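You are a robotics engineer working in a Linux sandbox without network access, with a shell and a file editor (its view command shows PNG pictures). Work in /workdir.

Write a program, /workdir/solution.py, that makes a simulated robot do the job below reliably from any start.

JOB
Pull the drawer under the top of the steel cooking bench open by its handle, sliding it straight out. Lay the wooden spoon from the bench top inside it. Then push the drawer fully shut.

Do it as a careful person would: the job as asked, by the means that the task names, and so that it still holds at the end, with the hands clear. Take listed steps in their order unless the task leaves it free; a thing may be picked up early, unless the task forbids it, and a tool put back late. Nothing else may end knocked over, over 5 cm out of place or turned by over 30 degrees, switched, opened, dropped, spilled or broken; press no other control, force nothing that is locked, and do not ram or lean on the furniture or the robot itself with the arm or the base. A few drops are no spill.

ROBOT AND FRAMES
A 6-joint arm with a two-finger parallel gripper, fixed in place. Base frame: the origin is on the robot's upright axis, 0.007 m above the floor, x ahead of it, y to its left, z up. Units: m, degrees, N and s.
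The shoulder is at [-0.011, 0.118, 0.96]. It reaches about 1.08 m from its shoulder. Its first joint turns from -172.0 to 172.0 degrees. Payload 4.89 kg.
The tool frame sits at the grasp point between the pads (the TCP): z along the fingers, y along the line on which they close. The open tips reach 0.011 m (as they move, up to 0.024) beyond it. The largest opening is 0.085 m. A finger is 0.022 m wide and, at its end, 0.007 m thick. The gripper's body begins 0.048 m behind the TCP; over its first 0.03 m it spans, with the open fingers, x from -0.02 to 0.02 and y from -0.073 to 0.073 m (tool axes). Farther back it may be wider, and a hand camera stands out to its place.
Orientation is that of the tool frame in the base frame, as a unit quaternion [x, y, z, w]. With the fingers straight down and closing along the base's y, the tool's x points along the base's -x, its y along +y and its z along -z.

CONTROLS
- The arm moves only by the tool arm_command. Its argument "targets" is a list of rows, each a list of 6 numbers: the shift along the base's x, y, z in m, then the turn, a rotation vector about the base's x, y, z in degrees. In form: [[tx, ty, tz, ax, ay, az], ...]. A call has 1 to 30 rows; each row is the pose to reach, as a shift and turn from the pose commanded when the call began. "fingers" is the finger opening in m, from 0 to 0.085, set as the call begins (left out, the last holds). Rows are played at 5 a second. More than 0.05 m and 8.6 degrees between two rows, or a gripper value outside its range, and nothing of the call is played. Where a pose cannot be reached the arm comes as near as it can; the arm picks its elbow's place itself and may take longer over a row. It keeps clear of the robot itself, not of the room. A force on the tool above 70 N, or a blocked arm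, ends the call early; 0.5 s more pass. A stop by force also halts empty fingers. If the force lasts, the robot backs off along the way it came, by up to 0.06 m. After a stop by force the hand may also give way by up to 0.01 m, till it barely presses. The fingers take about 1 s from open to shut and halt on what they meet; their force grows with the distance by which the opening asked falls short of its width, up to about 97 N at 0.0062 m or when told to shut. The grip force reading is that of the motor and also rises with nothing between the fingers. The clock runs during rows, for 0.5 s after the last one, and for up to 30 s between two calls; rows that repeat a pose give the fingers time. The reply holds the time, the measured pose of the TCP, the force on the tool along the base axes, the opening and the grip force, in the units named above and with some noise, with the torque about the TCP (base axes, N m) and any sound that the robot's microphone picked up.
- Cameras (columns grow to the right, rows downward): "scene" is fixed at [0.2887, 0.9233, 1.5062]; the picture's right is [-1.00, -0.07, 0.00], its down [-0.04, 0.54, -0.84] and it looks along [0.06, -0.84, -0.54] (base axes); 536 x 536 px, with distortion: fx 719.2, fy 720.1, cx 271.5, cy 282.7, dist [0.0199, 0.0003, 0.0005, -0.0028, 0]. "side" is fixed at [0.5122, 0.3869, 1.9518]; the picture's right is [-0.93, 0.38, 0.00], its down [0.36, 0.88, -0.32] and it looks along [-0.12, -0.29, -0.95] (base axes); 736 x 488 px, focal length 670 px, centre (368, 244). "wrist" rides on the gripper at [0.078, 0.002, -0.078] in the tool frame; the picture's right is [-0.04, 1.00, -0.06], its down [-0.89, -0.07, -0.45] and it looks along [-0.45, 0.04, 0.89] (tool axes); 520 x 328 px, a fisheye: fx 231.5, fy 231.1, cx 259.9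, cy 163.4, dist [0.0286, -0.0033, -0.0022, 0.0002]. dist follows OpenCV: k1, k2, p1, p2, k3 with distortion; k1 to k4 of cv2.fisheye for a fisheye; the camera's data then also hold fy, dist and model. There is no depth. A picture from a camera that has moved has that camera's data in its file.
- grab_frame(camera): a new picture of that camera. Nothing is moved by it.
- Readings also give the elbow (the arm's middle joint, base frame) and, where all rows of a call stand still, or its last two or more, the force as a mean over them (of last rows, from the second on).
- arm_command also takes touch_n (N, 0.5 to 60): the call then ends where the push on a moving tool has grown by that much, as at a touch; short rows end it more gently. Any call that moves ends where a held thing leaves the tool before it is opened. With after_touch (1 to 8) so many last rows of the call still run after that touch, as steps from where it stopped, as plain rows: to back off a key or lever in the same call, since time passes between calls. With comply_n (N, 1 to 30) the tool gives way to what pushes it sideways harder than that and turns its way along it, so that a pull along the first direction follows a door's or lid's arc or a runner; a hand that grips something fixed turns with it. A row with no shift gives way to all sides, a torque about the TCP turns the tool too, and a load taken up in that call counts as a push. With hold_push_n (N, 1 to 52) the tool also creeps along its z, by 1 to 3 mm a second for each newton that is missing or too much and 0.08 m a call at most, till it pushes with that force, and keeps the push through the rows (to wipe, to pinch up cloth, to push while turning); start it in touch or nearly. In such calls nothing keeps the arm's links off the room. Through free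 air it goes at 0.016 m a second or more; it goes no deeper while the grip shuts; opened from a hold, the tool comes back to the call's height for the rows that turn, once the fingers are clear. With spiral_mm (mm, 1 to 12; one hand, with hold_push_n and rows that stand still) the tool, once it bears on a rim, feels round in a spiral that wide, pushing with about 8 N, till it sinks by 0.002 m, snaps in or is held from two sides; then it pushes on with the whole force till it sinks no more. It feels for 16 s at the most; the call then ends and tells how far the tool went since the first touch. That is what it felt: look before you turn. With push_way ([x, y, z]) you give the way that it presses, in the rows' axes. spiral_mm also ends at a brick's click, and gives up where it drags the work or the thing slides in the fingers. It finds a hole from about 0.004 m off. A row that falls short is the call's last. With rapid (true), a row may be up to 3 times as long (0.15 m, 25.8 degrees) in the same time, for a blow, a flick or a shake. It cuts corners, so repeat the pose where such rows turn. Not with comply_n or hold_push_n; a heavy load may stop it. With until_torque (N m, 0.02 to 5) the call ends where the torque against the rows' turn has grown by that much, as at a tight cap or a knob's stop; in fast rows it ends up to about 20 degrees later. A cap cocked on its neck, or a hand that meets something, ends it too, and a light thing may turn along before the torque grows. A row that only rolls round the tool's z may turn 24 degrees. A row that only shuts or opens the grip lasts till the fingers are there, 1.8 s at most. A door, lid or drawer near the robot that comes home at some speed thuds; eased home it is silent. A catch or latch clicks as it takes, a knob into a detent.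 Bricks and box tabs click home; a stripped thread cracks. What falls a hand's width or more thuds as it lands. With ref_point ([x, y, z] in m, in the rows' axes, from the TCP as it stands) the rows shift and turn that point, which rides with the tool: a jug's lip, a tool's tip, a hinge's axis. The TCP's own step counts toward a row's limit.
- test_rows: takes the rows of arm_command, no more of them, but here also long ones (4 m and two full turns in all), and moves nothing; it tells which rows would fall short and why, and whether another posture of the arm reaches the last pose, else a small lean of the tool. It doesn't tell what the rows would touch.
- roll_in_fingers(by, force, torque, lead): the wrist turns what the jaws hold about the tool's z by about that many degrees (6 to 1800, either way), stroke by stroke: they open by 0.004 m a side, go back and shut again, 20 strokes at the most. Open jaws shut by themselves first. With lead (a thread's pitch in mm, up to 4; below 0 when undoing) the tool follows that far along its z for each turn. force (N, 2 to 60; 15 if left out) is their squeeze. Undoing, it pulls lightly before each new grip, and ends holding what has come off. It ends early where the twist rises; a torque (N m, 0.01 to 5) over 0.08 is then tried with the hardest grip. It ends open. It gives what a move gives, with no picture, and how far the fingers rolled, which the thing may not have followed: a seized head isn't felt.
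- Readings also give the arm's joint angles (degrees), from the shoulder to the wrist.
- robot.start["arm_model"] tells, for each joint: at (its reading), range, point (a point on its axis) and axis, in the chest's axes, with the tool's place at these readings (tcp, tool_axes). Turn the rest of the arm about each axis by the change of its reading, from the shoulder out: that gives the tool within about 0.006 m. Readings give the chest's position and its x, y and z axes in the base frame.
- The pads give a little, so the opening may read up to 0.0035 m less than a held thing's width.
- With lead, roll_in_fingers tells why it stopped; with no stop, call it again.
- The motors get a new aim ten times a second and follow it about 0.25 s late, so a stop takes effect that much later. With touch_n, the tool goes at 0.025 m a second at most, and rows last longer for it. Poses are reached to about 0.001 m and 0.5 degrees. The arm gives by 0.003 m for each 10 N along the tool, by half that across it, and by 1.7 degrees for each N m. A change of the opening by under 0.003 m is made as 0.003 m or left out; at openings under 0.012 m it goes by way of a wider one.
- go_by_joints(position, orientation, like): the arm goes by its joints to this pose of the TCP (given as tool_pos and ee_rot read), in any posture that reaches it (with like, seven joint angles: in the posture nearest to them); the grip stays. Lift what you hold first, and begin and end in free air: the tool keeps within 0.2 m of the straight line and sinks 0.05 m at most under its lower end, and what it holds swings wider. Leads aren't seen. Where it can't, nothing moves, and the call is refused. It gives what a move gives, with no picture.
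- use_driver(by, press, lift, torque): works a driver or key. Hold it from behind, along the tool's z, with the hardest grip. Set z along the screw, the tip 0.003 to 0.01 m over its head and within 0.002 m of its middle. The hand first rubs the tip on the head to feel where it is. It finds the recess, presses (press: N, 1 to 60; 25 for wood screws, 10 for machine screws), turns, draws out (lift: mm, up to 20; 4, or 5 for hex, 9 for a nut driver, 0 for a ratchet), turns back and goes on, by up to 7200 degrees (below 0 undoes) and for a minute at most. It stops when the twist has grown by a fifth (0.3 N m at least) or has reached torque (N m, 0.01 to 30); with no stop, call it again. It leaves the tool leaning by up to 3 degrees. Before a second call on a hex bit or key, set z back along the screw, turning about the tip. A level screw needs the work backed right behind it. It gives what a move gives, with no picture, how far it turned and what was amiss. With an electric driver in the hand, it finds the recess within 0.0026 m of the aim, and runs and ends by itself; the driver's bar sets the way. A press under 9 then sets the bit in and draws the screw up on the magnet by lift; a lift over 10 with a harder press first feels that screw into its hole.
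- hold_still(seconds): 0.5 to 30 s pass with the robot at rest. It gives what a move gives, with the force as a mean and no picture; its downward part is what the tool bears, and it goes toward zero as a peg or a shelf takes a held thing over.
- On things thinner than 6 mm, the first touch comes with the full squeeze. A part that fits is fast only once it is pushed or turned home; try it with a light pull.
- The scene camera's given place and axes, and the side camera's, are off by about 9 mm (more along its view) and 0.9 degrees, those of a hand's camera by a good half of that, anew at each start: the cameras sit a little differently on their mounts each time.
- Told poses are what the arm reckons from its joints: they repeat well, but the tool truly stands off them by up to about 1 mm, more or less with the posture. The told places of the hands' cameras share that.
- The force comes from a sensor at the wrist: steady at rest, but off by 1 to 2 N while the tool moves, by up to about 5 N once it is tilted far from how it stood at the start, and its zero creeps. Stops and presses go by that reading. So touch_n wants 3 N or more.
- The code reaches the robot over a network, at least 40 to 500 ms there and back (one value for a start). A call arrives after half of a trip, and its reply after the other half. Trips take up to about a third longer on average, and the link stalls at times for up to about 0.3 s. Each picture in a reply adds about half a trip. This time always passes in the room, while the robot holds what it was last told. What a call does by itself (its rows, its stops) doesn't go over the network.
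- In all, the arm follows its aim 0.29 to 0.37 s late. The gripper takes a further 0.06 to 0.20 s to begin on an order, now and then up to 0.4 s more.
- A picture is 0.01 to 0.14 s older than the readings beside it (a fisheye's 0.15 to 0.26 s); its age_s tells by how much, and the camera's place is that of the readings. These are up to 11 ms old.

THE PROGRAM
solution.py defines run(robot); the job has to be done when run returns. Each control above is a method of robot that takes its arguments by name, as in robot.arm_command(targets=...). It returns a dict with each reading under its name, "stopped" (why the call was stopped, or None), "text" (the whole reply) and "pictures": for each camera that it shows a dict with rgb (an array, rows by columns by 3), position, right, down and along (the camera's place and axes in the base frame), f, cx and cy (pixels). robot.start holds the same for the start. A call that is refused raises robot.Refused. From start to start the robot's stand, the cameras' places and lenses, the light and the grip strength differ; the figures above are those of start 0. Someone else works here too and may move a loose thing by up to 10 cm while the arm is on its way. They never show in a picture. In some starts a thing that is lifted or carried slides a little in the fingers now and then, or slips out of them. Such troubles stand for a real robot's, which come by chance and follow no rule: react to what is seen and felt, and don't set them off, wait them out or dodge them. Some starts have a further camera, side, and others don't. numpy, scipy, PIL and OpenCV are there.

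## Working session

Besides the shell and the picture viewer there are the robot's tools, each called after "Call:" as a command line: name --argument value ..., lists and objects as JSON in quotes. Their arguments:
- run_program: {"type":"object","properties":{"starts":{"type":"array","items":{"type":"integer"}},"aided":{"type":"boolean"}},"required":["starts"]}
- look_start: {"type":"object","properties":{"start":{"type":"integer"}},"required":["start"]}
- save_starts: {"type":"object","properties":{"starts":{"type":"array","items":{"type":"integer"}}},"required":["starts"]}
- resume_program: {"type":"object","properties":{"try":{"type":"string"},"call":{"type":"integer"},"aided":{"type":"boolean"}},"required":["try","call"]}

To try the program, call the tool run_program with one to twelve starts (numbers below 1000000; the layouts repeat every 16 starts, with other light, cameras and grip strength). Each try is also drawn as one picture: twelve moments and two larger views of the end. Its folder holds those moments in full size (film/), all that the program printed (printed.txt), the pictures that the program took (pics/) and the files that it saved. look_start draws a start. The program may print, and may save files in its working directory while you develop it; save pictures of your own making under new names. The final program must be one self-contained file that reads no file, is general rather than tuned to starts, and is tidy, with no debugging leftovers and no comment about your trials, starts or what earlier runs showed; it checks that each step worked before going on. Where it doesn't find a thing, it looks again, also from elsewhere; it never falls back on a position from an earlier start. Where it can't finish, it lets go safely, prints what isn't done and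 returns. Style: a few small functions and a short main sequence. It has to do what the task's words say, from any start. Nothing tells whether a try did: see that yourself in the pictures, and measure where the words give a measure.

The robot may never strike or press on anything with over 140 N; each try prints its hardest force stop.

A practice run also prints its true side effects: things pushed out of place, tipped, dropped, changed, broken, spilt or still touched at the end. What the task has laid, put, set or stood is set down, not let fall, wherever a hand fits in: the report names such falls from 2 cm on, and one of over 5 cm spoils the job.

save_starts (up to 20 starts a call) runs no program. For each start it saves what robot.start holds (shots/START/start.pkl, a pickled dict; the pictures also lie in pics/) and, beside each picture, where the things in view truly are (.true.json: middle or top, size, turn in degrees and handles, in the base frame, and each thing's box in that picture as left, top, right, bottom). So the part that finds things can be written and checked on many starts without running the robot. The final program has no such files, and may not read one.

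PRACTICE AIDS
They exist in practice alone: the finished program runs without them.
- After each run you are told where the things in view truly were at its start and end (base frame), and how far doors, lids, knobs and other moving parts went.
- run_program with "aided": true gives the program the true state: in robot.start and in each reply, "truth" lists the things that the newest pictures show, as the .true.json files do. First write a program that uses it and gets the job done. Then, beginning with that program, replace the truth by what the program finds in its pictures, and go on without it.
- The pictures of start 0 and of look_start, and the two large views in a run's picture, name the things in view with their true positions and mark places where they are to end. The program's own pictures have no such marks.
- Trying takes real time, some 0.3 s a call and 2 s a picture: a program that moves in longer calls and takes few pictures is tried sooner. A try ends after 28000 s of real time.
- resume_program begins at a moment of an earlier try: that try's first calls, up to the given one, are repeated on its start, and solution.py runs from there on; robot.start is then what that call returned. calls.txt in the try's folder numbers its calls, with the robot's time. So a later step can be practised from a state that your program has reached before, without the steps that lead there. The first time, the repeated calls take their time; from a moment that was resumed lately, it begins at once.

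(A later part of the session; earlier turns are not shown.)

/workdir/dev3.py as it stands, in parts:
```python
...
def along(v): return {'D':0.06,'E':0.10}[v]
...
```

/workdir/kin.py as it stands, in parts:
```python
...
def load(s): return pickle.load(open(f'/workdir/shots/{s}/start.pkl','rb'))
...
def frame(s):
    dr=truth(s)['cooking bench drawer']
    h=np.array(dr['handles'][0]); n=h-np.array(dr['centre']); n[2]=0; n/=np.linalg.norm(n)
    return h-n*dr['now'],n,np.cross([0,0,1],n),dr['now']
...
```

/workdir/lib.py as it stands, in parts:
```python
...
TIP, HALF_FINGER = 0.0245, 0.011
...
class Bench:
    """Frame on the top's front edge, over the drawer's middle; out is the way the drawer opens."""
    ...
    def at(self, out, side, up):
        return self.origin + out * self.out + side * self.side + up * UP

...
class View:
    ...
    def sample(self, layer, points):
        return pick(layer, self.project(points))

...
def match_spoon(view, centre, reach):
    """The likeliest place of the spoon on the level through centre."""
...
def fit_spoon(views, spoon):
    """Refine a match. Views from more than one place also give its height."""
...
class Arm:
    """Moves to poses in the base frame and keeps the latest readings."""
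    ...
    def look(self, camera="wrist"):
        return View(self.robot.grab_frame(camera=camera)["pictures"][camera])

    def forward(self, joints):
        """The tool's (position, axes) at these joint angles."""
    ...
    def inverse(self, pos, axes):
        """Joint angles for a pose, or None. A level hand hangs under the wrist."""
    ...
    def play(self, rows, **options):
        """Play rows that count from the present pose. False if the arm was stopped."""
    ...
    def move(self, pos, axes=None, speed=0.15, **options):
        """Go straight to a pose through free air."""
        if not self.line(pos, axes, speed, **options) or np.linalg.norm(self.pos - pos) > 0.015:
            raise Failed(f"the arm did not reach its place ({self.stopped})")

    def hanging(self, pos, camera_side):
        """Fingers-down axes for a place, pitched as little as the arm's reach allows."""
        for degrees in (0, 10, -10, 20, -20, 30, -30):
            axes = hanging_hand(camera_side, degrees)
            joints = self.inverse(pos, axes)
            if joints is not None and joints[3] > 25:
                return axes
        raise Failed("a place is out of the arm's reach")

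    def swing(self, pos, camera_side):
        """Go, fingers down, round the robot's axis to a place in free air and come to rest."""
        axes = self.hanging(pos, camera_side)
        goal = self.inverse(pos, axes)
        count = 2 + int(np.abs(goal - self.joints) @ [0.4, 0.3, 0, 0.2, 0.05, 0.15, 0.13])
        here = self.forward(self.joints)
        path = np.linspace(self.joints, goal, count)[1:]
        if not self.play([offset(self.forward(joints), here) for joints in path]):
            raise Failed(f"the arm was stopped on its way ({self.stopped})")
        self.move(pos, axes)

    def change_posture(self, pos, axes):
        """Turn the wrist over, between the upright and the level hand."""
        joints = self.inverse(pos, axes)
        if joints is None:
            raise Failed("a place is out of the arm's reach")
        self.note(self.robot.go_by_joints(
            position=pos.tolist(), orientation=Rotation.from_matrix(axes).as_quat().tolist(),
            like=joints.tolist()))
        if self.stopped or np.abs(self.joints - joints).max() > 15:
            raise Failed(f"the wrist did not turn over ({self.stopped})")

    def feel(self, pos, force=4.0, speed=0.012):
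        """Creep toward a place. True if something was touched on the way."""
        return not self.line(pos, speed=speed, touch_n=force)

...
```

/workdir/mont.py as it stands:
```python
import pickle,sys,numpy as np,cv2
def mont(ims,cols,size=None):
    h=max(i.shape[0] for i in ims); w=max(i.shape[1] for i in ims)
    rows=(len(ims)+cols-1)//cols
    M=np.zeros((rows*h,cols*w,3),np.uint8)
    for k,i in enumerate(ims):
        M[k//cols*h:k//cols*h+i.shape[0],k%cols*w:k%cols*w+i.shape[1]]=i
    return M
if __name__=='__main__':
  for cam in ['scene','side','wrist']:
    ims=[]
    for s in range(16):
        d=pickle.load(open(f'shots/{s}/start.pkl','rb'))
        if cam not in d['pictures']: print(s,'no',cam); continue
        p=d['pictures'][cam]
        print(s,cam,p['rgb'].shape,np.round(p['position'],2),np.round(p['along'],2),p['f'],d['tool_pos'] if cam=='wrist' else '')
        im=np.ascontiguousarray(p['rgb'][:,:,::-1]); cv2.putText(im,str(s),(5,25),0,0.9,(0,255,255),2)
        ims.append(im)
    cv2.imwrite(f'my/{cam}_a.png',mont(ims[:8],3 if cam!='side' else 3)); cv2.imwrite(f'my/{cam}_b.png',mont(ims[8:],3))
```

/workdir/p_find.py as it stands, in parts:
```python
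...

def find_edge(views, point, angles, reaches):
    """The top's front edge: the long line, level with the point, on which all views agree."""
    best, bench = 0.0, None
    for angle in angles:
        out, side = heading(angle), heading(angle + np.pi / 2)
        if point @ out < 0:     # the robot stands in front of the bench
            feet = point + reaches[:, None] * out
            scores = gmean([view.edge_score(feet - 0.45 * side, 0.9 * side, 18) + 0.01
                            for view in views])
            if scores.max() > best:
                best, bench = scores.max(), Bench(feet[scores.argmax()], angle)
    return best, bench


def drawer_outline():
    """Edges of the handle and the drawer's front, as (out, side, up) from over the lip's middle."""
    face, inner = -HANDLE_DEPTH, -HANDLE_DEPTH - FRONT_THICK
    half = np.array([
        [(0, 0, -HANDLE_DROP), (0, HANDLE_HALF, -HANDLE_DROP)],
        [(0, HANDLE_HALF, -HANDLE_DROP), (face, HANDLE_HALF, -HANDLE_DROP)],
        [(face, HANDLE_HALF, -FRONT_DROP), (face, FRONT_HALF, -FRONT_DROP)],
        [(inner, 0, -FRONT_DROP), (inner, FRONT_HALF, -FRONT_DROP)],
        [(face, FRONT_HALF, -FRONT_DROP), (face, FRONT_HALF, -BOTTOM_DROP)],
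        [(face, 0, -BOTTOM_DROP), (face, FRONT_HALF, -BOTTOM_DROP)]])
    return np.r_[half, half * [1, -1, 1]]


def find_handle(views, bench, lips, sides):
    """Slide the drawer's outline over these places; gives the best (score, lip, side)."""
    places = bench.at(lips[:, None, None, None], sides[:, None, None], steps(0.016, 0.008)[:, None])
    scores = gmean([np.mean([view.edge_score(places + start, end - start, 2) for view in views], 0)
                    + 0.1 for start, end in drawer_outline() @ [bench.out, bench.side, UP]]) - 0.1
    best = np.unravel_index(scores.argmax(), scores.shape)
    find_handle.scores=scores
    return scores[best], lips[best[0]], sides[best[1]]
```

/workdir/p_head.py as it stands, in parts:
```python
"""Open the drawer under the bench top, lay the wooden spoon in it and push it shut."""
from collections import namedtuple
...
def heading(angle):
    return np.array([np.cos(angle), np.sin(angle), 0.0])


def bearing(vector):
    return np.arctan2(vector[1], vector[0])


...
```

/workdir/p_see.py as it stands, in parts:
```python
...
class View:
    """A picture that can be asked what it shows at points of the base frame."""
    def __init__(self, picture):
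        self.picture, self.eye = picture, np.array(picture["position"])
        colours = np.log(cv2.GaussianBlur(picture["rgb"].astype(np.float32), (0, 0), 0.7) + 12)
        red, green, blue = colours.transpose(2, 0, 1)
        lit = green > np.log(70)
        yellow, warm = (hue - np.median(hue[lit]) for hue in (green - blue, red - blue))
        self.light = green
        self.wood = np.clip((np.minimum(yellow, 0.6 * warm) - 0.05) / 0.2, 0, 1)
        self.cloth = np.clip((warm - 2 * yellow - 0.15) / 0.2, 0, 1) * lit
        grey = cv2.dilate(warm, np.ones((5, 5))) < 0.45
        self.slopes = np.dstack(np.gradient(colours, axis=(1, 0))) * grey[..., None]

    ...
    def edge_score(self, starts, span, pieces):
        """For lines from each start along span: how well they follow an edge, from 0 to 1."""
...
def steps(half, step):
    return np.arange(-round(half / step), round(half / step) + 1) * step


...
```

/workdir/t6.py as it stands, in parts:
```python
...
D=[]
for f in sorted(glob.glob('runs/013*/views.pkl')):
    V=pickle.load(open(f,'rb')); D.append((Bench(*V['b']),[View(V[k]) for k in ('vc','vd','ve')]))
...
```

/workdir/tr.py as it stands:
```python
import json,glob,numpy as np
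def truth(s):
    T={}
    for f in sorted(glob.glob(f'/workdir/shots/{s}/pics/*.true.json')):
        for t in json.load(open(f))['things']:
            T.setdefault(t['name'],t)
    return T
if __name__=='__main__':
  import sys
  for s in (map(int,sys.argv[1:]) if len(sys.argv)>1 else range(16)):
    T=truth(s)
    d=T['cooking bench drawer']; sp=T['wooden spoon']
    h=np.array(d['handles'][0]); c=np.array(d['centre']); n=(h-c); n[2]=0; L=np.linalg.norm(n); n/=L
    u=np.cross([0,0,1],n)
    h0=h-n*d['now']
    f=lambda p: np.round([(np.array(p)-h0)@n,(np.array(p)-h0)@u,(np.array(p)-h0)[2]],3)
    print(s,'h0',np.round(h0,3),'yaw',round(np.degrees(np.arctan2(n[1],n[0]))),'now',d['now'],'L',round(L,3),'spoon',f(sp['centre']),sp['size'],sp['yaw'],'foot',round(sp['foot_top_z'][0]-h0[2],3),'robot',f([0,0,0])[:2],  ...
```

```bash
cd /workdir && sed -i 's/np.ones((5, 5))) < 0.45/np.ones((7, 7))) < 0.3/' p_see.py && cat p_head.py p_see.py p_arm.py p_find.py > lib.py; cat > t7.py <<'E'
from lib import *; import pickle,glob,sys,json,os
from kin import load,frame
from tr import truth
A=np.radians(np.arange(0,180,1.))
def ev(v,c):
    return np.array([v.edge_score(c+steps(0.4,0.004)[:,None]*heading(a)-0.45*heading(a+np.pi/2),0.9*heading(a+np.pi/2),18).max() for a in A])
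def rep(e,t):
    d=np.degrees((A-t+np.pi/2)%np.pi-np.pi/2); return f"{d[e.argmax()]:5.1f} {e[abs(d)<3].max():.2f}/{e[abs(d)>12].max():.2f}"
for f in sorted(glob.glob('runs/013*/views.pkl')):
    V=pickle.load(open(f,'rb')); d=os.path.dirname(f); p=json.load(open(d+'/pics/000_scene.json')); p['rgb']=cv2.imread(d+'/pics/000_scene.png')[:,:,::-1]
    c=np.r_[V['sp']['centre'][:2],0.9]; E=[ev(View(q),c) for q in (p,V['va'],V['vb'])]
    print(d[-3:],*[rep(e,V['b'][1]) for e in E+[np.mean(E,0)]],sep=' | ')
for s in sorted(map(int,os.listdir('shots'))):
    d=load(s); c=np.r_[truth(s)['wooden spoon']['centre'][:2],0.9]
    print(s,rep(ev(View(d['pictures']['scene']),c),bearing(frame(s)[1])),end=' | ')
E
python t7.py
```

```text
112 |   0.1 0.92/0.55 |   0.1 0.71/0.47 |   0.1 0.54/0.51 |   0.1 0.73/0.45
113 |  -0.5 0.87/0.51 |   1.5 0.67/0.48 | -88.5 0.40/0.49 |  -0.5 0.61/0.47
114 |   0.6 0.88/0.49 |   0.6 0.65/0.54 |   0.6 0.58/0.48 |   0.6 0.70/0.50
115 |  -1.3 0.74/0.43 |  -0.3 0.86/0.48 |  88.7 0.40/0.47 |  -0.3 0.64/0.44
116 |  -1.4 0.92/0.51 |   0.6 0.70/0.47 |  87.6 0.38/0.46 |  -1.4 0.62/0.44
117 |   0.4 0.75/0.42 |   0.4 0.66/0.58 |   0.4 0.82/0.43 |   0.4 0.74/0.40
118 |  -0.7 0.79/0.49 |   0.3 0.69/0.57 |  -0.7 0.61/0.46 |  -0.7 0.68/0.44
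119 |  -0.3 0.83/0.55 |  -0.3 0.69/0.54 |  -0.3 0.81/0.49 |  -0.3 0.78/0.44
120 |   0.3 0.91/0.48 |   0.3 0.81/0.49 |  88.3 0.39/0.47 |   0.3 0.70/0.44
121 |  -0.5 0.96/0.48 |   0.5 0.89/0.50 |  -0.5 0.69/0.43 |  -0.5 0.83/0.44
123 |  -0.5 0.60/0.51 |   0.5 0.63/0.52 |  -0.5 0.53/0.51 |   0.5 0.58/0.41
0   1.1 0.64/0.51 | 1  -0.5 0.63/0.48 | 2  -0.4 0.92/0.44 | 3  -0.3 0.89/0.53 | 4  -0.7 0.77/0.45 | 5  -0.6 0.76/0.49 | 6   0.3 0.94/0.49 | 7  -0.3 0.73/0.52 | 8  -0.7 0.94/0.50 | 9   1.5 0.94/0.56 | 10  -1.3 0.95/0.52 | 11   0.5 0.78/0.40 | 12  -1.0 0.77/0.48 | 13  -0.2 0.85/0.63 | 14  -1.6 0.89/0.49 | 15  -1.0 0.88/0.44 | 16   0.1 0.68/0.56 | 17  -0.5 0.88/0.42 | 18   0.6 0.74/0.44 | 19  -1.3 0.91/0.47 | 20  -0.4 0.79/0.43 | 21   0.4 0.97/0.48 | 22   0.3 0.92/0.43 | 23  -0.3 0.78/0.55 | 24   0.3 0.93/0.44 | 25   1.5 0.91/0.57 | 26  -1.3 0.88/0.46 | 27  -0.5 0.93/0.51 | 28   0.0 0.65/0.50 | 29   0.8 0.73/0.48 | 30   1.4 0.88/0.47 | 31  -2.0 0.77/0.42 | 32  -0.9 0.79/0.45 | 39  -0.3 0.87/0.48 | 40   0.3 0.74/0.47 | 55  -0.3 0.78/0.49 | 
```

```bash
cd /workdir && cat > t8.py <<'E'
from lib import *; import pickle,glob,sys,json,os
from mont import mont
np.set_printoptions(suppress=True,precision=1,linewidth=200)
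ims=[]
for f in sorted(glob.glob('runs/013*/views.pkl')):
    V=pickle.load(open(f,'rb')); tb=Bench(*V['b']); v=View(V['s']); t=V['sp2']
    sp=fit_spoon([v],match_spoon(v,tb.at(-0.15,0.08,0.009),0.1))
    g=sp.centre+0.06*heading(sp.angle); e=(g-t['handles'][0])
    pos,ax=V['fpose']; w=View(V['f']); ys=steps(0.03,0.0003)
    pts=pos+np.arange(0.0,0.04,0.0003)[:,None,None]*ax[:,2]+ys[:,None]*ax[:,1]+HALF_FINGER*ax[:,0]
    ims.append(w.sample(V['f']['rgb'],pts)[:,:,::-1])
    L=w.sample(w.light,pts[20:45]).mean(0); d=np.clip((np.percentile(L,75)-L)/(np.percentile(L,75)-L.min())*5-1.5,0,1); c=(d@ys)/d.sum()
    y=V['spose'][1][:,1]
    print(f[-13:-10],f"{sp.score:.2f} lat {e@y*1000:5.1f} along {e@tb.out*1000:5.1f} ang {(np.degrees(sp.angle)-t['yaw'])%360-180:4.1f} finger {c*1000:5.1f} -> {(e@y-c)*1000:5.1f}")
cv2.imwrite('my/z.png',mont(ims,6))
E
python t8.py
```

```text
112 0.90 lat  -1.5 along   2.4 ang -0.1 finger  -1.8 ->   0.3
113 0.88 lat   2.6 along -18.0 ang  0.5 finger -12.5 ->  15.1
114 0.91 lat  -0.4 along   2.7 ang -0.2 finger  -0.2 ->  -0.2
115 0.92 lat   1.8 along   1.3 ang -0.2 finger   1.5 ->   0.2
116 0.92 lat   1.8 along   1.6 ang  0.4 finger   1.1 ->   0.8
117 0.91 lat   5.3 along   3.2 ang -0.4 finger   3.9 ->   1.4
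118 0.93 lat  -5.7 along  -0.4 ang -1.0 finger  -3.5 ->  -2.2
119 0.92 lat  -1.7 along   5.5 ang -0.5 finger  -1.9 ->   0.2
120 0.92 lat   1.3 along  -3.7 ang -0.2 finger  -0.6 ->   1.9
121 0.93 lat  -7.8 along  -0.2 ang -1.1 finger  -6.9 ->  -0.9
123 0.90 lat  -1.0 along  16.8 ang  0.2 finger  -0.8 ->  -0.1
```

View /workdir/my/z.png

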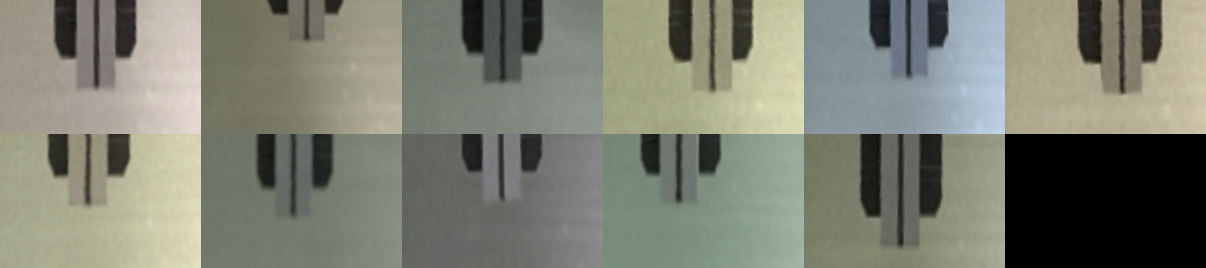

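```bash
cd /workdir && cat > p_head.py <<'E'
"""Open the drawer under the bench top, lay the wooden spoon in it and push it shut."""
from collections import namedtuple

import cv2
import numpy as np
from scipy.optimize import least_squares, minimize
from scipy.spatial.transform import Rotation
from scipy.stats import gmean

UP = np.array([0.0, 0.0, 1.0])

# The hand (m): how far the shut tips reach beyond the TCP, and half a finger's width.
TIP, HALF_FINGER = 0.0245, 0.011
# Shape of the spoon (m): half its length, its stem's thickness, and the grip's way from its middle.
SPOON_HALF, STEM, GRIP_AT = 0.15, 0.012, 0.08
# Shape of the drawer (m). Drops are measured down from the bench top.
HANDLE_HALF, HANDLE_DEPTH, HANDLE_HEIGHT, HANDLE_DROP = 0.18, 0.033, 0.024, 0.049
FRONT_HALF, FRONT_THICK, FRONT_DROP, BOTTOM_DROP = 0.23, 0.018, 0.044, 0.19
INSIDE_HALF, FLOOR_DROP = 0.19, 0.178
# How far the handle's lip stands out from the bench's edge (m): shut, open enough, wide open.
SHUT_LIP, OPEN_LIP, WIDE_LIP = 0.027, 0.32, 0.4
WORKTOP = 0.9           # a usual worktop's height; it only aims the first looks
OVERHEAD = 1.24         # at this height the hand passes over what stands on a worktop

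Spoon = namedtuple("Spoon", "score centre angle")   # the angle points from the bowl along the stem


class Failed(Exception):
    """A step did not work, and the job cannot go on."""


def heading(angle):
    return np.array([np.cos(angle), np.sin(angle), 0.0])


def bearing(vector):
    return np.arctan2(vector[1], vector[0])


def tool_axes(fingers, camera_side):
    """Tool orientation from its z (along the fingers) and its x (toward the hand camera)."""
    return np.column_stack([camera_side, np.cross(fingers, camera_side), fingers])


def pitched(axes, degrees):
    """These tool axes, with the finger tips swung away from the camera's side."""
    return axes @ Rotation.from_euler("y", -degrees, degrees=True).as_matrix()


def tip_drop(axes):
    """How far the lowest corner of the shut tips lies under the TCP."""
    return -TIP * axes[2, 2] + HALF_FINGER * abs(axes[2, 0])


def offset(pose, origin):
    """The row (shift, turn in degrees) that leads from one (position, axes) to another."""
    turn = Rotation.from_matrix(pose[1] @ origin[1].T).as_rotvec(degrees=True)
    return np.r_[pose[0] - origin[0], turn]


class Bench:
    """Frame on the top's front edge, over the drawer's middle; out is the way the drawer opens."""

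    def __init__(self, origin, angle, lip=None):
        self.origin, self.angle = origin, angle
        self.out, self.side = heading(angle), heading(angle + np.pi / 2)
        self.lip = lip      # how far out the handle's lip stands

    def at(self, out, side, up):
        return self.origin + out * self.out + side * self.side + up * UP

    def local(self, point):
        return np.array([self.out, self.side, UP]) @ (point - self.origin)


E
python - <<'E'
s=open('/workdir/p_arm.py').read()
a=s.index('    def hanging(self'); b=s.index('    def change_posture')
s=s[:a]+'''    def hanging(self, pos, camera_side):
        """Fingers-down axes for a place, pitched as little as the arm's reach allows."""
        for degrees in sorted(range(-30, 31, 5), key=abs):
            axes = pitched(tool_axes(-UP, camera_side), degrees)
            joints = self.inverse(pos, axes)
            if joints is not None and joints[3] > 22:
                return axes
        raise Failed("a place is out of the arm's reach")

    def swing(self, pos, camera_side):
        """Go, fingers down, round the robot's axis to a place in free air, or as near as it can."""
        axes = self.hanging(pos, camera_side)
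        goal = self.inverse(pos, axes)
        count = 2 + int(np.max(np.abs(goal - self.joints) / [2.5, 2.5, 1, 3, 4, 4, 5]))
        here = self.forward(self.joints)
        path = np.linspace(self.joints, goal, count)[1:]
        if not (self.play([offset(self.forward(joints), here) for joints in path])
                and self.line(pos, axes)):
            raise Failed(f"the arm was stopped on its way ({self.stopped})")

    def look_from(self, pos, camera_side):
        self.swing(pos, camera_side)
        self.fingers(0.085)
        return self.look()

'''+s[b:]
s=s.replace('''2 + int(np.max(np.abs(goal - self.joints) / [2.5, 2.5, 1, 3, 4, 4, 5]))''','''2 + int(np.abs(goal - self.joints) @ [0.4, 0.3, 0, 0.2, 0.05, 0.15, 0.13])''')
open('/workdir/p_arm.py','w').write(s)
s=open('/workdir/p_find.py').read()
a=s.index('def find_edge'); b=s.index('def drawer_outline')
s=s[:a]+'''def line_scores(view, point, angle, reaches):
    """Edge scores of long level lines that cross the angle's direction so far from the point."""
    span = 0.9 * heading(angle + np.pi / 2)
    return view.edge_score(point + reaches[:, None] * heading(angle) - span / 2, span, 18)


def find_facing(views, point):
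    """The way the bench faces: square to its long lines, and toward the robot."""
    def support(angle):
        return sum(line_scores(view, point, angle, steps(0.4, 0.004)).max() for view in views)
    return max(bearing(-point) + np.radians(steps(89, 1)), key=support)


def find_edge(views, point, facing):
    """The top's front edge: the long line, level with the point, on which all views agree."""
    angles, reaches = facing + steps(0.06, 0.003), np.arange(0, 0.35, 0.002)
    scores = gmean([[line_scores(view, point, angle, reaches) + 0.1 for angle in angles]
                    for view in views]) - 0.1
    turn, reach = np.unravel_index(scores.argmax(), scores.shape)
    return scores.max(), Bench(point + reaches[reach] * heading(angles[turn]), angles[turn])


'''+s[b:].replace("    find_handle.scores=scores\n","")+'''def search_spoon(arm):
    """Spot the spoon from afar, then confirm it from above. Gives it and the views taken."""
    for turn in (None, 0.0, -1.0, 1.0):
        if turn is not None:
            arm.swing(0.5 * heading(turn) + OVERHEAD * UP, -heading(turn))
        views = [arm.look(camera) for camera in arm.robot.start["pictures"]]
        guesses = [match_spoon(view, np.array([0.2, 0, WORKTOP]), 0.82) for view in views]
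        arm.move(np.r_[arm.pos[:2], OVERHEAD])
        for guess in sorted(guesses, key=lambda spoon: -spoon.score):
            away = heading(bearing(guess.centre))
            if guess.score > 0.55 and away[0] > -0.3:
                reach = np.clip(guess.centre @ away - 0.08, 0.5, 0.72)
                view = arm.look_from(reach * away + OVERHEAD * UP, -away)
                spoon = match_spoon(view, guess.centre, 0.2)
                if spoon.score > 0.68:
                    return spoon, views + [view]
    raise Failed("the wooden spoon was not found")


def find_bench(arm):
    """Find the bench's edge and the drawer's handle near the spoon, and feel the top's height."""
    spoon, views = search_spoon(arm)
    facing, above = find_facing(views, spoon.centre), views[-1]
    for shift, height in ((0.0, 0.24), (0.06, 0.19), (-0.06, 0.29)):
        near = Bench(spoon.centre, facing)
        views = [above] + [arm.look_from(near.at(out + shift, side, height), near.out)
                           for out, side in ((0.17, 0.0), (0.28, -0.06), (0.38, 0.04))]
        spoon = fit_spoon(views[:3], spoon)
        edge_score, edge = find_edge(views, spoon.centre - 0.009 * UP, facing)
        score, lip, side = find_handle(views, edge, np.arange(0, 0.4, 0.003), steps(0.24, 0.006))
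        if min(edge_score, score) > 0.3:
            bench = Bench(edge.at(0, side, 0), edge.angle, lip)
            feel_top(arm, bench, np.copysign(0.16, side) - side)
            return bench
    raise Failed("the drawer's handle was not found")


def feel_top(arm, bench, side):
    """Touch the bare top near its edge, and put the bench's frame at that height."""
    spot = bench.at(-0.04, side, 0)
    arm.swing(spot + 0.1 * UP, -heading(bearing(spot)))
    arm.move(spot + (TIP + 0.035) * UP, speed=0.05, fingers=0.0)
    if not arm.feel(spot + (TIP - 0.035) * UP):
        raise Failed("the bench top was not felt where it was seen")
    bench.origin[2] = arm.pos[2] - tip_drop(arm.axes)
    arm.move(spot + 0.1 * UP)


'''
open('/workdir/p_find.py','w').write(s)
E
cat > p_pull.py <<'E'
# ---------------------------------------------------------------- the drawer

def survey(arm, bench):
    """Look down on the drawer from two places and note how far out it stands. Gives the views."""
    side = np.copysign(0.05, bench.local(np.zeros(3))[1])
    views = [arm.look_from(bench.at(out, side, 0.24), bench.out)
             for out in (max(bench.lip, 0.2), 0.08)]
    score, bench.lip, _ = find_handle(views, bench, np.arange(0, 0.55, 0.003), steps(0.018, 0.006))
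    if score < 0.2:
        raise Failed("the drawer's handle is no longer seen")
    return views


def level_hand(bench, slant):
    """Level hand that points at the drawer, slanted sideways, with its camera on the free side."""
    fingers = -heading(bench.angle + slant)
    return tool_axes(fingers, heading(bench.angle + slant - np.copysign(np.pi / 2, slant)))


def plan_pull(arm, bench):
    """Choose (side, slant, last lip place) for the longest pull with an easy wrist.

    A wrist that is folded too far brings the fingers against the forearm.
    """
    def easy(lip, side, slant):
        joints = arm.inverse(bench.at(lip, side, -HANDLE_DROP), level_hand(bench, slant))
        return joints is not None and -146 < joints[5] < -25 and 25 < joints[3] < 150

    toward = np.copysign(1.0, bench.local(np.zeros(3))[1])
    best = (0.0, 0.0, 0.0)
    for shift, degrees in [(0, 25), (0, 35), (0.06, 40), (0.1, 45), (0.13, 50), (-0.1, 35)]:
        side, slant = -toward * shift, toward * np.radians(degrees)
        for lip in np.r_[bench.lip, np.linspace(OPEN_LIP + 0.01, WIDE_LIP, 8)]:
            if not easy(lip, side, slant):
                break
            if lip > best[2]:
                best = (side, slant, lip)
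    if best[2] < OPEN_LIP:
        raise Failed("the arm cannot follow the handle from where it stands")
    return best


def grip_handle(arm, bench, side, slant):
    """Slide the level fingers over the handle and pinch it from above and below."""
    height = -HANDLE_DROP - HANDLE_HEIGHT / 2
    at_lip = bench.lip + TIP * np.cos(slant) + HALF_FINGER * abs(np.sin(slant))
    arm.move(bench.at(at_lip + 0.06, side, height), fingers=HANDLE_HEIGHT + 0.02)
    arm.move(bench.at(at_lip + 0.025, side, height), level_hand(bench, slant), 0.08)
    if arm.feel(bench.at(at_lip - 0.025, side, height)):
        arm.move(arm.pos + 0.004 * bench.out)
    arm.fingers(0.0)
    return abs(arm.gap - HANDLE_HEIGHT) < 0.007


def pull_drawer(arm, bench):
    """Take the handle, draw it out along the runners, let go and stand the hand upright again."""
    side, slant, last = plan_pull(arm, bench)
    above = bench.at(min(bench.lip + 0.1, 0.22), side, 0.15)
    arm.swing(above, bench.out)
    arm.change_posture(above, level_hand(bench, slant))
    arm.move(bench.at(bench.lip + 0.09, side, 0.1))
    if grip_handle(arm, bench, side, slant):
        if arm.line(arm.pos + 0.03 * bench.out, speed=0.03, comply_n=6):
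            arm.line(arm.pos + (last - bench.lip - 0.03) * bench.out, speed=0.07, comply_n=6)
        bench.lip = bench.local(arm.pos)[0]
    arm.fingers(HANDLE_HEIGHT + 0.016)
    arm.move(arm.pos + 0.04 * bench.out)
    arm.move(arm.pos + 0.2 * UP)
    arm.move(above, level_hand(bench, slant))
    arm.change_posture(above, arm.hanging(above, bench.out))


def open_drawer(arm, bench):
    for _ in range(3):
        pull_drawer(arm, bench)
        survey(arm, bench)
        if bench.lip > OPEN_LIP:
            return
    raise Failed("the drawer did not come out far enough")


def push_drawer(arm, bench, force):
    """Ease the drawer home with the shut finger tips on its handle, until it resists so hard."""
    side, height = np.copysign(0.04, bench.local(np.zeros(3))[1]), -HANDLE_DROP + 0.007
    arm.swing(bench.at(bench.lip + 0.06, side, 0.12), bench.out)
    arm.move(bench.at(bench.lip + 0.06, side, height), pitched(tool_axes(-UP, bench.out), 17),
             fingers=0.0)
    arm.feel(bench.at(bench.lip, side, height), speed=0.02)
    if bench.lip > SHUT_LIP + 0.05:
        arm.line(bench.at(SHUT_LIP + 0.06, side, height), speed=0.06)
    arm.feel(bench.at(SHUT_LIP - 0.02, side, height), force)
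    bench.lip = bench.local(arm.pos)[0] - 0.018
    arm.move(arm.pos + 0.04 * bench.out)
    arm.move(arm.pos + 0.04 * bench.out + 0.18 * UP)


def shut_drawer(arm, bench):
    for force in (25, 55, 55):
        push_drawer(arm, bench, force)
        felt = bench.lip
        survey(arm, bench)
        if max(felt, bench.lip) < SHUT_LIP + 0.012:
            return
    raise Failed("the drawer did not go fully shut")


E
cat > p_spoon.py <<'E'
# ---------------------------------------------------------------- the spoon

def in_drawer(bench, point, margin=0.0):
    out, side, up = bench.local(point)
    return (up < -FLOOR_DROP / 2 and abs(side) < INSIDE_HALF - margin
            and margin < out < bench.lip - HANDLE_DEPTH - FRONT_THICK - margin)


def locate_spoon(arm, bench):
    """Look for the spoon on the bench top and on the open drawer's floor."""
    for out, side in ((0.08, 0.05), (0.2, 0.0), (0.0, 0.15), (0.05, -0.08)):
        view = arm.look_from(bench.at(out, side, 0.24), bench.out)
        on_top = match_spoon(view, bench.at(-0.15, 0, 0.009), 0.25)
        inside = match_spoon(view, bench.at(bench.lip / 2, 0, 0.009 - FLOOR_DROP), 0.1)
        if inside.score > 0.65 and in_drawer(bench, inside.centre):
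            return fit_spoon([view], inside)
        if on_top.score > 0.65 and bench.local(on_top.centre)[0] < 0.02:
            return fit_spoon([view], on_top)
    raise Failed("the spoon is seen neither on the bench nor in the drawer")


def grip_point(spoon):
    """The spot under the stem's grip, on the surface where the spoon lies."""
    return spoon.centre + GRIP_AT * heading(spoon.angle) - 0.009 * UP


def stem_offset(arm):
    """How far the stem lies from midway between the fingers, or None if it is not between them."""
    view, across = arm.look(), steps(0.05, 0.0005)
    line = arm.pos + HALF_FINGER * arm.axes[:, 0] + across[:, None] * arm.axes[:, 1]
    light, wood = (view.sample(layer, line + depths[:, None, None] * arm.axes[:, 2]).mean(0)
                   for layer, depths in ((view.light, steps(0.005, 0.001) - 0.008),
                                         (view.wood, steps(0.005, 0.001) + 0.018)))
    dark = np.clip(light.min() + 0.6 - light, 0, None)
    middle = across[0] + 0.00025 * np.convolve(dark, dark).argmax()
    stem = across[(wood > 0.5) & (np.abs(across - middle) < arm.gap / 2)]
    return stem.mean() - middle if 0.5 * STEM < 0.0005 * len(stem) < 1.8 * STEM else None


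def straddle_stem(arm, bench, spoon):
    """Bring the open fingers down on both sides of the stem. False if the spoon has gone."""
    spot, stem = grip_point(spoon), heading(spoon.angle)
    view = arm.look_from(np.r_[spot[:2], bench.origin[2] + 0.11], stem)
    spoon = fit_spoon([view], match_spoon(view, spoon.centre, 0.1))
    if spoon.score < 0.65 or np.linalg.norm(grip_point(spoon) - spot) > 0.04:
        return False
    spot = grip_point(spoon)
    axes = arm.hanging(spot + 0.04 * UP, heading(spoon.angle))
    arm.move(spot + (tip_drop(axes) + 0.03) * UP, axes, 0.1, fingers=0.045)
    touched = arm.feel(spot + (tip_drop(axes) + 0.005) * UP, speed=0.025)
    arm.fingers(0.045)
    aside = stem_offset(arm)
    if touched or aside is None:
        return False
    arm.move(arm.pos + aside * arm.axes[:, 1])
    arm.fingers(STEM + 0.012)
    if not arm.feel(arm.pos - 0.012 * UP, 3, 0.005):
        return False
    arm.move(arm.pos + 0.001 * UP)
    return True


def pinch_and_tip(arm):
    """Shut the fingers while tipping the bowl up about the stem's end, then lift.

    A bowl that bears on a cloth while the stem is squeezed digs in and drags the cloth along.
    """
    pos, axes = arm.pos, arm.axes
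    end = pos - tip_drop(axes) * UP + (SPOON_HALF - GRIP_AT) * heading(bearing(axes[:, 0]))
    poses = [(end + pitched(axes, degrees) @ axes.T @ (pos - end) + 0.0003 * degrees * UP,
              pitched(axes, degrees)) for degrees in (1.2, 2.4, 3.6, 5, 7)]
    arm.play([offset(pose, (pos, axes)) for pose in poses], fingers=0.0)
    arm.line(pos + 0.025 * UP, pitched(axes, 3), 0.05)


def holds_spoon(arm):
    return 0.5 * STEM < arm.gap < 1.6 * STEM


def lay_spoon(arm, bench):
    """Carry the spoon low to the open drawer and set it down slantwise. False if it slips out."""
    now = bearing(arm.axes[:, 0])
    angle = max(bench.angle + np.radians([55, -55, 125, -125]), key=lambda a: np.cos(a - now))
    axes = Rotation.from_euler("z", angle - now).as_matrix() @ pitched(arm.axes, -2)
    middle = (bench.lip - HANDLE_DEPTH - FRONT_THICK) / 2
    over = bench.at(middle, 0, tip_drop(axes)) + GRIP_AT * heading(angle)
    floor = over - FLOOR_DROP * UP
    for pos in (np.r_[over[:2], arm.pos[2]], floor + 0.04 * UP):
        if not arm.line(pos, axes, 0.1) and holds_spoon(arm):
            raise Failed(f"the arm was stopped on the way into the drawer ({arm.stopped})")
        if not holds_spoon(arm):
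            return False
    for force in (5, 15):
        if arm.feel(floor - 0.02 * UP, force) and arm.pos[2] < floor[2] + 0.015:
            break
    else:
        if holds_spoon(arm):
            raise Failed("the drawer's floor was not felt under the spoon")
    laid = holds_spoon(arm)
    arm.move(arm.pos + 0.001 * UP)
    arm.fingers(0.035)
    return laid


def stow_spoon(arm, bench):
    laid = False
    for _ in range(7):
        spoon = locate_spoon(arm, bench)
        if in_drawer(bench, spoon.centre):
            return
        if straddle_stem(arm, bench, spoon):
            pinch_and_tip(arm)
            laid = holds_spoon(arm) and lay_spoon(arm, bench)
        arm.line(np.r_[arm.pos[:2], bench.origin[2] + 0.11])
    raise Failed("the spoon could not be brought into the drawer")


# ---------------------------------------------------------------- the job

def let_go(arm):
    """Set down what the hand carries, open it and draw it back."""
    if holds_spoon(arm):
        arm.feel(arm.pos - 0.25 * UP, speed=0.02)
    arm.fingers(min(arm.gap + 0.016, 0.085))
    arm.feel(arm.pos - 0.05 * arm.axes[:, 2], 15, 0.025)
    arm.feel(np.r_[arm.pos[:2], max(arm.pos[2], WORKTOP + 0.15)], 15, 0.025)


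def run(robot):
    arm = Arm(robot)
    job = [(open_drawer, "pull the drawer open"), (stow_spoon, "lay the spoon in it"),
           (shut_drawer, "push the drawer shut")]
    try:
        bench = find_bench(arm)
        while job:
            job[0][0](arm, bench)
            job.pop(0)
        print("Done: the spoon lies in the drawer, and the drawer is shut.")
    except (Failed, robot.Refused) as reason:
        print(f"Stopped: {reason}. Not done: {', '.join(words for _, words in job)}.")
        let_go(arm)
E
cat > shim.py <<'E'


import sys, pickle, time
np.set_printoptions(suppress=True,linewidth=200,precision=4)
_run=run; _S={}
def _log(*a):
    with open('log.txt','a') as f: print(*a,file=f)
def _fmt(r):
    if isinstance(r,Spoon): return f"Spoon({r.score:.2f} {r.centre} {np.degrees(r.angle):.1f})"
    if isinstance(r,Bench): return f"Bench({r.origin} {np.degrees(r.angle):.1f} {r.lip})"
    if isinstance(r,(tuple,list)): return ' '.join(_fmt(x) for x in r)
    if isinstance(r,View): return 'V'
    if isinstance(r,(float,np.floating)): return f'{r:.4f}'
    return str(r)
def _wrap(n):
    f=globals()[n]
    def g(*a,**k):
        r=f(*a,**k); _log('==',n,_fmt(r))
        if n=='find_bench': _S['b']=r
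        return r
    globals()[n]=g
for _n in 'search_spoon find_facing fit_spoon match_spoon find_edge find_handle find_bench plan_pull grip_handle locate_spoon stem_offset straddle_stem lay_spoon push_drawer cloth_follows'.split():
    if _n in globals(): _wrap(_n)
_note=Arm.note
def _n2(arm,r):
    _note(arm,r); b=_S.get('b') or Bench(np.zeros(3),0)
    extra=[l for l in r['text'].split('\n') if not l.startswith(('time_s','tool_pos','ee_rot','contact_f','wrist_t','finger_gap','gripper_f','joint','elbow','chest','mean force','force_mean'))]
    f=sys._getframe(1); st=[]
    while f and f.f_code.co_name!='run': st.append(f.f_code.co_name); f=f.f_back
    st=[x for x in st if x not in('g','play','line')][:2]
    _log(r['time_s'],'<'.join(st),b.local(arm.pos),'F',np.round(b.local(arm.force+b.origin),1),'gap',arm.gap,np.round(arm.joints[[0,1,3,4,5,6]]).astype(int),*[e[:150] for e in extra])
Arm.note=_n2
_look=Arm.look
def _l2(arm,camera='wrist'):
    v=_look(arm,camera); _S.setdefault('V',[]).append((sys._getframe(1).f_code.co_name+'<'+sys._getframe(2).f_code.co_name,camera,v.picture,arm.pos,arm.axes,arm.gap)); return v
Arm.look=_l2
def run(robot):
    try: _run(robot)
    finally:
        b=_S.get('b'); pickle.dump((b and (b.origin,b.angle),_S.get('V')),open('looks.pkl','wb'))
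E
cat > mk.sh <<'E'
cd /workdir; cat p_head.py p_see.py p_arm.py p_find.py p_pull.py p_spoon.py > lib.py
if [ "$1" = final ]; then cp lib.py solution.py; else cat lib.py shim.py $1 > solution.py; fi
python -c "import solution"
E
sh mk.sh; wc -l lib.py
```

```text
644 lib.py
```

Call:
run_program --starts '[122,119,114]'

```text
start 122: the program crashed; ended at 42 s after 21 calls; force stops 0; side effects: none; picture: runs/014_start122/film.png
truly, at the start (base frame, m): cooking bench drawer middle [0.061, -0.746, 0.762], slid to 0.0 (shut 0.0, open 0.495); wooden spoon middle [0.008, -0.683, 0.91], turned -131.0 degrees
truly, at the end (base frame, m): cooking bench drawer middle [0.061, -0.746, 0.762], slid to 0.0 (shut 0.0, open 0.495); wooden spoon middle [0.008, -0.683, 0.91], turned -131.0 degrees
truly, parts that move: cooking bench drawer slides from 0 (shut) to 495 (open) mm: 0 at the start, 0 to 0 on the way, 0 at the end
Traceback (most recent call last):
  File "solution.py", line 682, in run
    try: _run(robot)
         ~~~~^^^^^^^
  File "solution.py", line 637, in run
    bench = find_bench(arm)
  File "solution.py", line 662, in g
    r=f(*a,**k); _log('==',n,_fmt(r))
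  File "solution.py", line 379, in find_bench
    score, lip, side = find_handle(views, edge, np.arange(0, 0.4, 0.003), steps(0.24, 0.006))
                       ~~~~~~~~~~~^^^^^^^^^^^^^^^^^^^^^^^^^^^^^^^^^^^^^^^^^^^^^^^^^^^^^^^^^^^
  File "solution.py", line 662, in g
    r=f(*a,**k); _log('==',n,_fmt(r))
  File "solution.py", line 344, in find_handle
    scores = gmean([np.mean([view.edge_score(places + start, end - start, 2) for view in views], 0)
                             ~~~~~~~~~~~~~~~^^^^^^^^^^^^^^^^^^^^^^^^^^^^^^^^
  File "solution.py", line 114, in edge_score
    slopes = pick(self.slopes, pixels).reshape(starts.shape[:-1] + (pieces, 5, 2, 3))
             ~~~~^^^^^^^^^^^^^^^^^^^^^
  File "solution.py", line 127, in pick
    values = cv2.remap(layer, table, None, cv2.INTER_LINEAR)
cv2.error: OpenCV(4.12.0) /io/opencv/modules/imgproc/src/imgwarp.cpp:1713: error: (-215:Assertion failed) dst.cols < SHRT_MAX && dst.rows < SHRT_MAX && src.cols < SHRT_MAX && src.rows < SHRT_MAX in function 'remap'

start 119: the program crashed; ended at 40 s after 20 calls; force stops 0; side effects: none; picture: runs/014_start119/film.png
truly, at the start (base frame, m): cooking bench drawer middle [0.883, -0.44, 0.758], slid to 0.0394 (shut 0.0, open 0.495); wooden spoon middle [0.839, -0.512, 0.906], turned -50.0 degrees; noodle bowl middle [0.529, -0.76, 0.94], turned -81.0 degrees
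truly, at the end (base frame, m): cooking bench drawer middle [0.883, -0.44, 0.758], slid to 0.0394 (shut 0.0, open 0.495); wooden spoon middle [0.839, -0.512, 0.906], turned -50.0 degrees
truly, parts that move: cooking bench drawer slides from 0 (shut) to 495 (open) mm: 39.4 at the start, 39.4 to 39.4 on the way, 39.4 at the end
Traceback (most recent call last):
  File "solution.py", line 682, in run
    try: _run(robot)
         ~~~~^^^^^^^
  File "solution.py", line 637, in run
    bench = find_bench(arm)
  File "solution.py", line 662, in g
    r=f(*a,**k); _log('==',n,_fmt(r))
  File "solution.py", line 379, in find_bench
    score, lip, side = find_handle(views, edge, np.arange(0, 0.4, 0.003), steps(0.24, 0.006))
                       ~~~~~~~~~~~^^^^^^^^^^^^^^^^^^^^^^^^^^^^^^^^^^^^^^^^^^^^^^^^^^^^^^^^^^^
  File "solution.py", line 662, in g
    r=f(*a,**k); _log('==',n,_fmt(r))
  File "solution.py", line 344, in find_handle
    scores = gmean([np.mean([view.edge_score(places + start, end - start, 2) for view in views], 0)
                             ~~~~~~~~~~~~~~~^^^^^^^^^^^^^^^^^^^^^^^^^^^^^^^^
  File "solution.py", line 114, in edge_score
    slopes = pick(self.slopes, pixels).reshape(starts.shape[:-1] + (pieces, 5, 2, 3))
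             ~~~~^^^^^^^^^^^^^^^^^^^^^
  File "solution.py", line 127, in pick
    values = cv2.remap(layer, table, None, cv2.INTER_LINEAR)
cv2.error: OpenCV(4.12.0) /io/opencv/modules/imgproc/src/imgwarp.cpp:1713: error: (-215:Assertion failed) dst.cols < SHRT_MAX && dst.rows < SHRT_MAX && src.cols < SHRT_MAX && src.rows < SHRT_MAX in function 'remap'

start 114: the program crashed; ended at 41 s after 21 calls; force stops 0; side effects: none; picture: runs/014_start114/film.png
truly, at the start (base frame, m): cooking bench drawer middle [0.699, -0.551, 0.765], slid to 0.0928 (shut 0.0, open 0.495); wooden spoon middle [0.613, -0.625, 0.913], turned -94.0 degrees; cooking bench drawer inside top [0.69, -0.679, 0.723], turned 176.0 degrees
truly, at the end (base frame, m): cooking bench drawer middle [0.699, -0.551, 0.765], slid to 0.0928 (shut 0.0, open 0.495); wooden spoon middle [0.613, -0.625, 0.913], turned -94.0 degrees
truly, parts that move: cooking bench drawer slides from 0 (shut) to 495 (open) mm: 92.8 at the start, 92.8 to 92.8 on the way, 92.8 at the end; right hot plate heat dial turns from 210 (shut) to 0 (open) degrees: 210 at the start, 210 to 210 on the way, 210 at the end
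Traceback (most recent call last):
  File "solution.py", line 682, in run
    try: _run(robot)
         ~~~~^^^^^^^
  File "solution.py", line 637, in run
    bench = find_bench(arm)
  File "solution.py", line 662, in g
    r=f(*a,**k); _log('==',n,_fmt(r))
  File "solution.py", line 379, in find_bench
    score, lip, side = find_handle(views, edge, np.arange(0, 0.4, 0.003), steps(0.24, 0.006))
                       ~~~~~~~~~~~^^^^^^^^^^^^^^^^^^^^^^^^^^^^^^^^^^^^^^^^^^^^^^^^^^^^^^^^^^^
  File "solution.py", line 662, in g
    r=f(*a,**k); _log('==',n,_fmt(r))
  File "solution.py", line 344, in find_handle
    scores = gmean([np.mean([view.edge_score(places + start, end - start, 2) for view in views], 0)
                             ~~~~~~~~~~~~~~~^^^^^^^^^^^^^^^^^^^^^^^^^^^^^^^^
  File "solution.py", line 114, in edge_score
    slopes = pick(self.slopes, pixels).reshape(starts.shape[:-1] + (pieces, 5, 2, 3))
             ~~~~^^^^^^^^^^^^^^^^^^^^^
  File "solution.py", line 127, in pick
    values = cv2.remap(layer, table, None, cv2.INTER_LINEAR)
cv2.error: OpenCV(4.12.0) /io/opencv/modules/imgproc/src/imgwarp.cpp:1713: error: (-215:Assertion failed) dst.cols < SHRT_MAX && dst.rows < SHRT_MAX && src.cols < SHRT_MAX && src.rows < SHRT_MAX in function 'remap'
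```

```bash
cd /workdir && python - <<'E'
s=open('p_see.py').read()
s=s.replace('''    values = cv2.remap(layer, table, None, cv2.INTER_LINEAR)
    return values.reshape(pixels.shape[:-1] + layer.shape[2:])''','''    values = [cv2.remap(layer, table[first:first + 30000], None, cv2.INTER_LINEAR)
              for first in range(0, len(table), 30000)]
    return np.concatenate(values).reshape(pixels.shape[:-1] + layer.shape[2:])''')
open('p_see.py','w').write(s)
E
sh mk.sh; cat runs/014_start122/log.txt | cut -c1-260; python - <<'E'
from lib import *; import pickle,time
from kin import load,frame
np.set_printoptions(suppress=True,precision=3)
for s in (122,119,114):
    _,V=pickle.load(open(f'runs/014_start{s}/looks.pkl','rb')); vs=[View(v[2]) for v in V]
    h0,n,u,now=frame(s%16); t=time.time()
    sp=fit_spoon(vs[-4:-1],match_spoon(vs[-4],np.r_[h0[:2],0.9],0.3)); fa=find_facing(vs[:-3],sp.centre)
    es,e=find_edge(vs[-4:],sp.centre-0.009*UP,fa); r=find_handle(vs[-4:],e,np.arange(0,0.4,0.003),steps(0.24,0.006))
    print(s,es,r,e.at(r[1],r[2],0)-(h0+n*now),time.time()-t)
for s in range(16):
    class R: start=load(s)
    arm=Arm(R); h0,n,u,now=frame(s); b=Bench(h0-0.026*n+0.0645*UP,bearing(n),SHUT_LIP+now)
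    side,slant,last=plan_pull(arm,b); ab=b.at(min(b.lip+0.1,0.22),side,0.15)
    f=lambda j: None if j is None else np.round(j[[0,3,5,6]])
    print(s,side,np.degrees(slant),round(last,2),f(arm.inverse(ab,level_hand(b,slant))),f(arm.inverse(b.at(b.lip,side,-0.06),level_hand(b,slant))),f(arm.inverse(b.at(last+0.04,side,0.14),level_hand(b,slant))),f(arm.inverse(b.at(0.007,0.04,-0.042),pitched(tool_axes(-UP,b.out),17))),f(arm.inverse(b.at(0.08,0.05,0.24),arm.hanging(b.at(0.08,0.05,0.24),b.out))))
E
```

```text
0.0 __init__ [ 0.5102 -0.2319  1.1813] F [0. 0. 0.] gap 0.0851 [-43   0  85  84  90 -43]
== match_spoon Spoon(0.72 [ 0.008 -0.714  0.9  ] 50.0)
== match_spoon Spoon(0.62 [ 0.752 -0.276  0.9  ] 50.0)
== match_spoon Spoon(0.89 [ 0.002 -0.672  0.9  ] 50.0)
6.5 move<search_spoon [ 0.5103 -0.2318  1.2401] F [ 0.1  0.  -0.5] gap 0.0851 [-43   1  74  76  90 -43]
13.4 swing<look_from [ 0.1327 -0.5734  1.2414] F [ 0.1 -0.2 -0.1] gap 0.0851 [-96  12  63  74  90 -24]
15.8 swing<look_from [ 0.001  -0.5919  1.2395] F [ 0.1 -0.4  0. ] gap 0.0851 [-109   14   60   74   90  -19]
16.9 swing<look_from [ 0.0028 -0.5919  1.2394] F [-0.1 -0.  -0.1] gap 0.0851 [-109   14   60   74   90  -19]
18.8 fingers<look_from [ 0.0028 -0.5919  1.2394] F [-0.1 -0.2 -0.3] gap 0.0851 [-109   14   60   74   90  -19]
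== match_spoon Spoon(0.88 [ 0.008 -0.678  0.9  ] 50.0)
== search_spoon Spoon(0.88 [ 0.008 -0.678  0.9  ] 50.0) V V V V
== find_facing 0.8496
26.1 swing<look_from [ 0.1204 -0.5502  1.1405] F [-0.1 -0.5 -0.1] gap 0.0851 [-98   6  84  90  90  34]
27.2 swing<look_from [ 0.1203 -0.5505  1.1403] F [-0.3 -0.2  0. ] gap 0.0851 [-98   6  84  91  90  34]
29.1 fingers<look_from [ 0.1203 -0.5505  1.1403] F [-0.3 -0.2  0.1] gap 0.0851 [-98   6  84  91  90  34]
32.1 swing<look_from [ 0.2377 -0.5076  1.1401] F [ 0.  -0.4  0. ] gap 0.0851 [-85   4  87  91  90  46]
33.2 swing<look_from [ 0.2377 -0.5077  1.1401] F [-0.3 -0.8  0. ] gap 0.0851 [-85   4  86  90  90  46]
35.0 fingers<look_from [ 0.2377 -0.5077  1.1402] F [-0.5 -0.5 -0.1] gap 0.0851 [-85   4  86  90  90  46]
38.5 swing<look_from [ 0.2286 -0.3655  1.1399] F [-0.1 -0.8 -0.2] gap 0.0851 [-85 -15 103  88  90  47]
39.6 swing<look_from [ 0.2292 -0.3667  1.14  ] F [ 0.1 -0.1  0.1] gap 0.0851 [-85 -15 104  88  90  46]
41.5 fingers<look_from [ 0.2292 -0.3667  1.1401] F [ 0.3 -0.2  0.2] gap 0.0851 [-85 -15 104  88  90  46]
== fit_spoon Spoon(0.91 [ 0.0071 -0.6804  0.9046] 48.4)
== find_edge 0.6902 Bench([ 0.1071 -0.5659  0.8956] 48.8 None)
122 0.68891084 (np.float32(0.44642106), np.float64(0.033), np.float64(-0.078)) [0.004 0.011 0.061] 5.88046407699585
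119 0.7523912 (np.float32(0.64624953), np.float64(0.063), np.float64(-0.084)) [ 0.001 -0.004  0.057] 5.844390869140625
114 0.7968791 (np.float32(0.7402935), np.float64(0.117), np.float64(-0.084)) [0.001 0.002 0.061] 5.866447925567627
0 -0.13 50.0 0.38 [  33.  117. -122.  -90.] [  19.  125. -108.  -90.] [  61.  103. -150.  -90.] [ -2. 127. 102.  46.] [-3. 99. 90. 46.]
1 -0.1 45.0 0.4 [ -25.   96. -115.  -90.] [ -35.   99. -105.  -90.] [   8.   85. -149.  -90.] [-44. 102. 103.  51.] [-44.  74.  90.  52.]
2 -0.06 40.0 0.4 [ -20.   85. -124.  -90.] [ -29.   89. -115.  -90.] [   1.   79. -146.  -90.] [-44.  79. 103.  49.] [-44.  50.  90.  50.]
3 -0.06 40.0 0.4 [ -40.  117. -107.  -90.] [-51. 118. -96. -90.] [   4.  111. -151.  -90.] [-57. 112. 101.  38.] [-58.  85.  90.  39.]
4 -0.13 50.0 0.4 [ -29.  110. -106.  -90.] [-40. 113. -94. -90.] [  11.   99. -145.  -90.] [-48. 117. 102.  45.] [-49.  89.  90.  45.]
5 -0.1 45.0 0.4 [  25.   91. -118.  -90.] [  16.   94. -108.  -90.] [  51.   84. -144.  -90.] [  3.  93. 103.  49.] [ 3. 66. 90. 50.]
6 -0.1 45.0 0.4 [  27.   85. -122.  -90.] [  18.   90. -112.  -90.] [  51.   76. -145.  -90.] [  4.  89. 104.  52.] [ 4. 62. 90. 53.]
7 -0.0 25.0 0.4 [-34. 113. -81. -90.] [-37. 104. -78. -90.] [ -11.  140. -104.  -90.] [-36.  79.  94.  13.] [-37.  49.  90.  13.]
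8 -0.06 40.0 0.4 [  72.   98. -115.  -90.] [  62.  100. -106.  -90.] [ 107.   91. -150.  -90.] [ 55.  95. 103.  47.] [55. 67. 90. 48.]
9 -0.06 40.0 0.4 [  19.  106. -116.  -90.] [   9.  109. -105.  -90.] [  53.  100. -149.  -90.] [ -2. 101. 102.  44.] [-2. 75. 90. 44.]
10 -0.1 45.0 0.4 [ -73.  113. -103.  -90.] [-84. 114. -92. -90.] [ -31.  108. -145.  -90.] [-91. 113. 101.  39.] [-91.  86.  90.  39.]
11 -0.06 40.0 0.4 [ -20.   95. -125.  -90.] [ -30.   99. -115.  -90.] [   3.   88. -149.  -90.] [-46.  90. 103.  48.] [-47.  64.  90.  49.]
12 -0.13 50.0 0.4 [  35.   96. -123.  -90.] [  24.  103. -112.  -90.] [  60.   81. -148.  -90.] [  8. 109. 104.  55.] [ 8. 82. 90. 56.]
13 -0.06 40.0 0.4 [  13.   91. -111.  -90.] [   5.   91. -103.  -90.] [  46.   90. -144.  -90.] [ -1.  85. 102.  45.] [-2. 58. 90. 46.]
14 -0.1 45.0 0.4 [ -21.   89. -120.  -90.] [ -31.   93. -111.  -90.] [   4.   80. -145.  -90.] [-44.  92. 103.  51.] [-45.  66.  90.  52.]
15 -0.06 40.0 0.4 [ -25.  116. -108.  -90.] [-36. 118. -97. -90.] [  13.  113. -146.  -90.] [-45. 107. 100.  36.] [-46.  79.  90.  37.]
```

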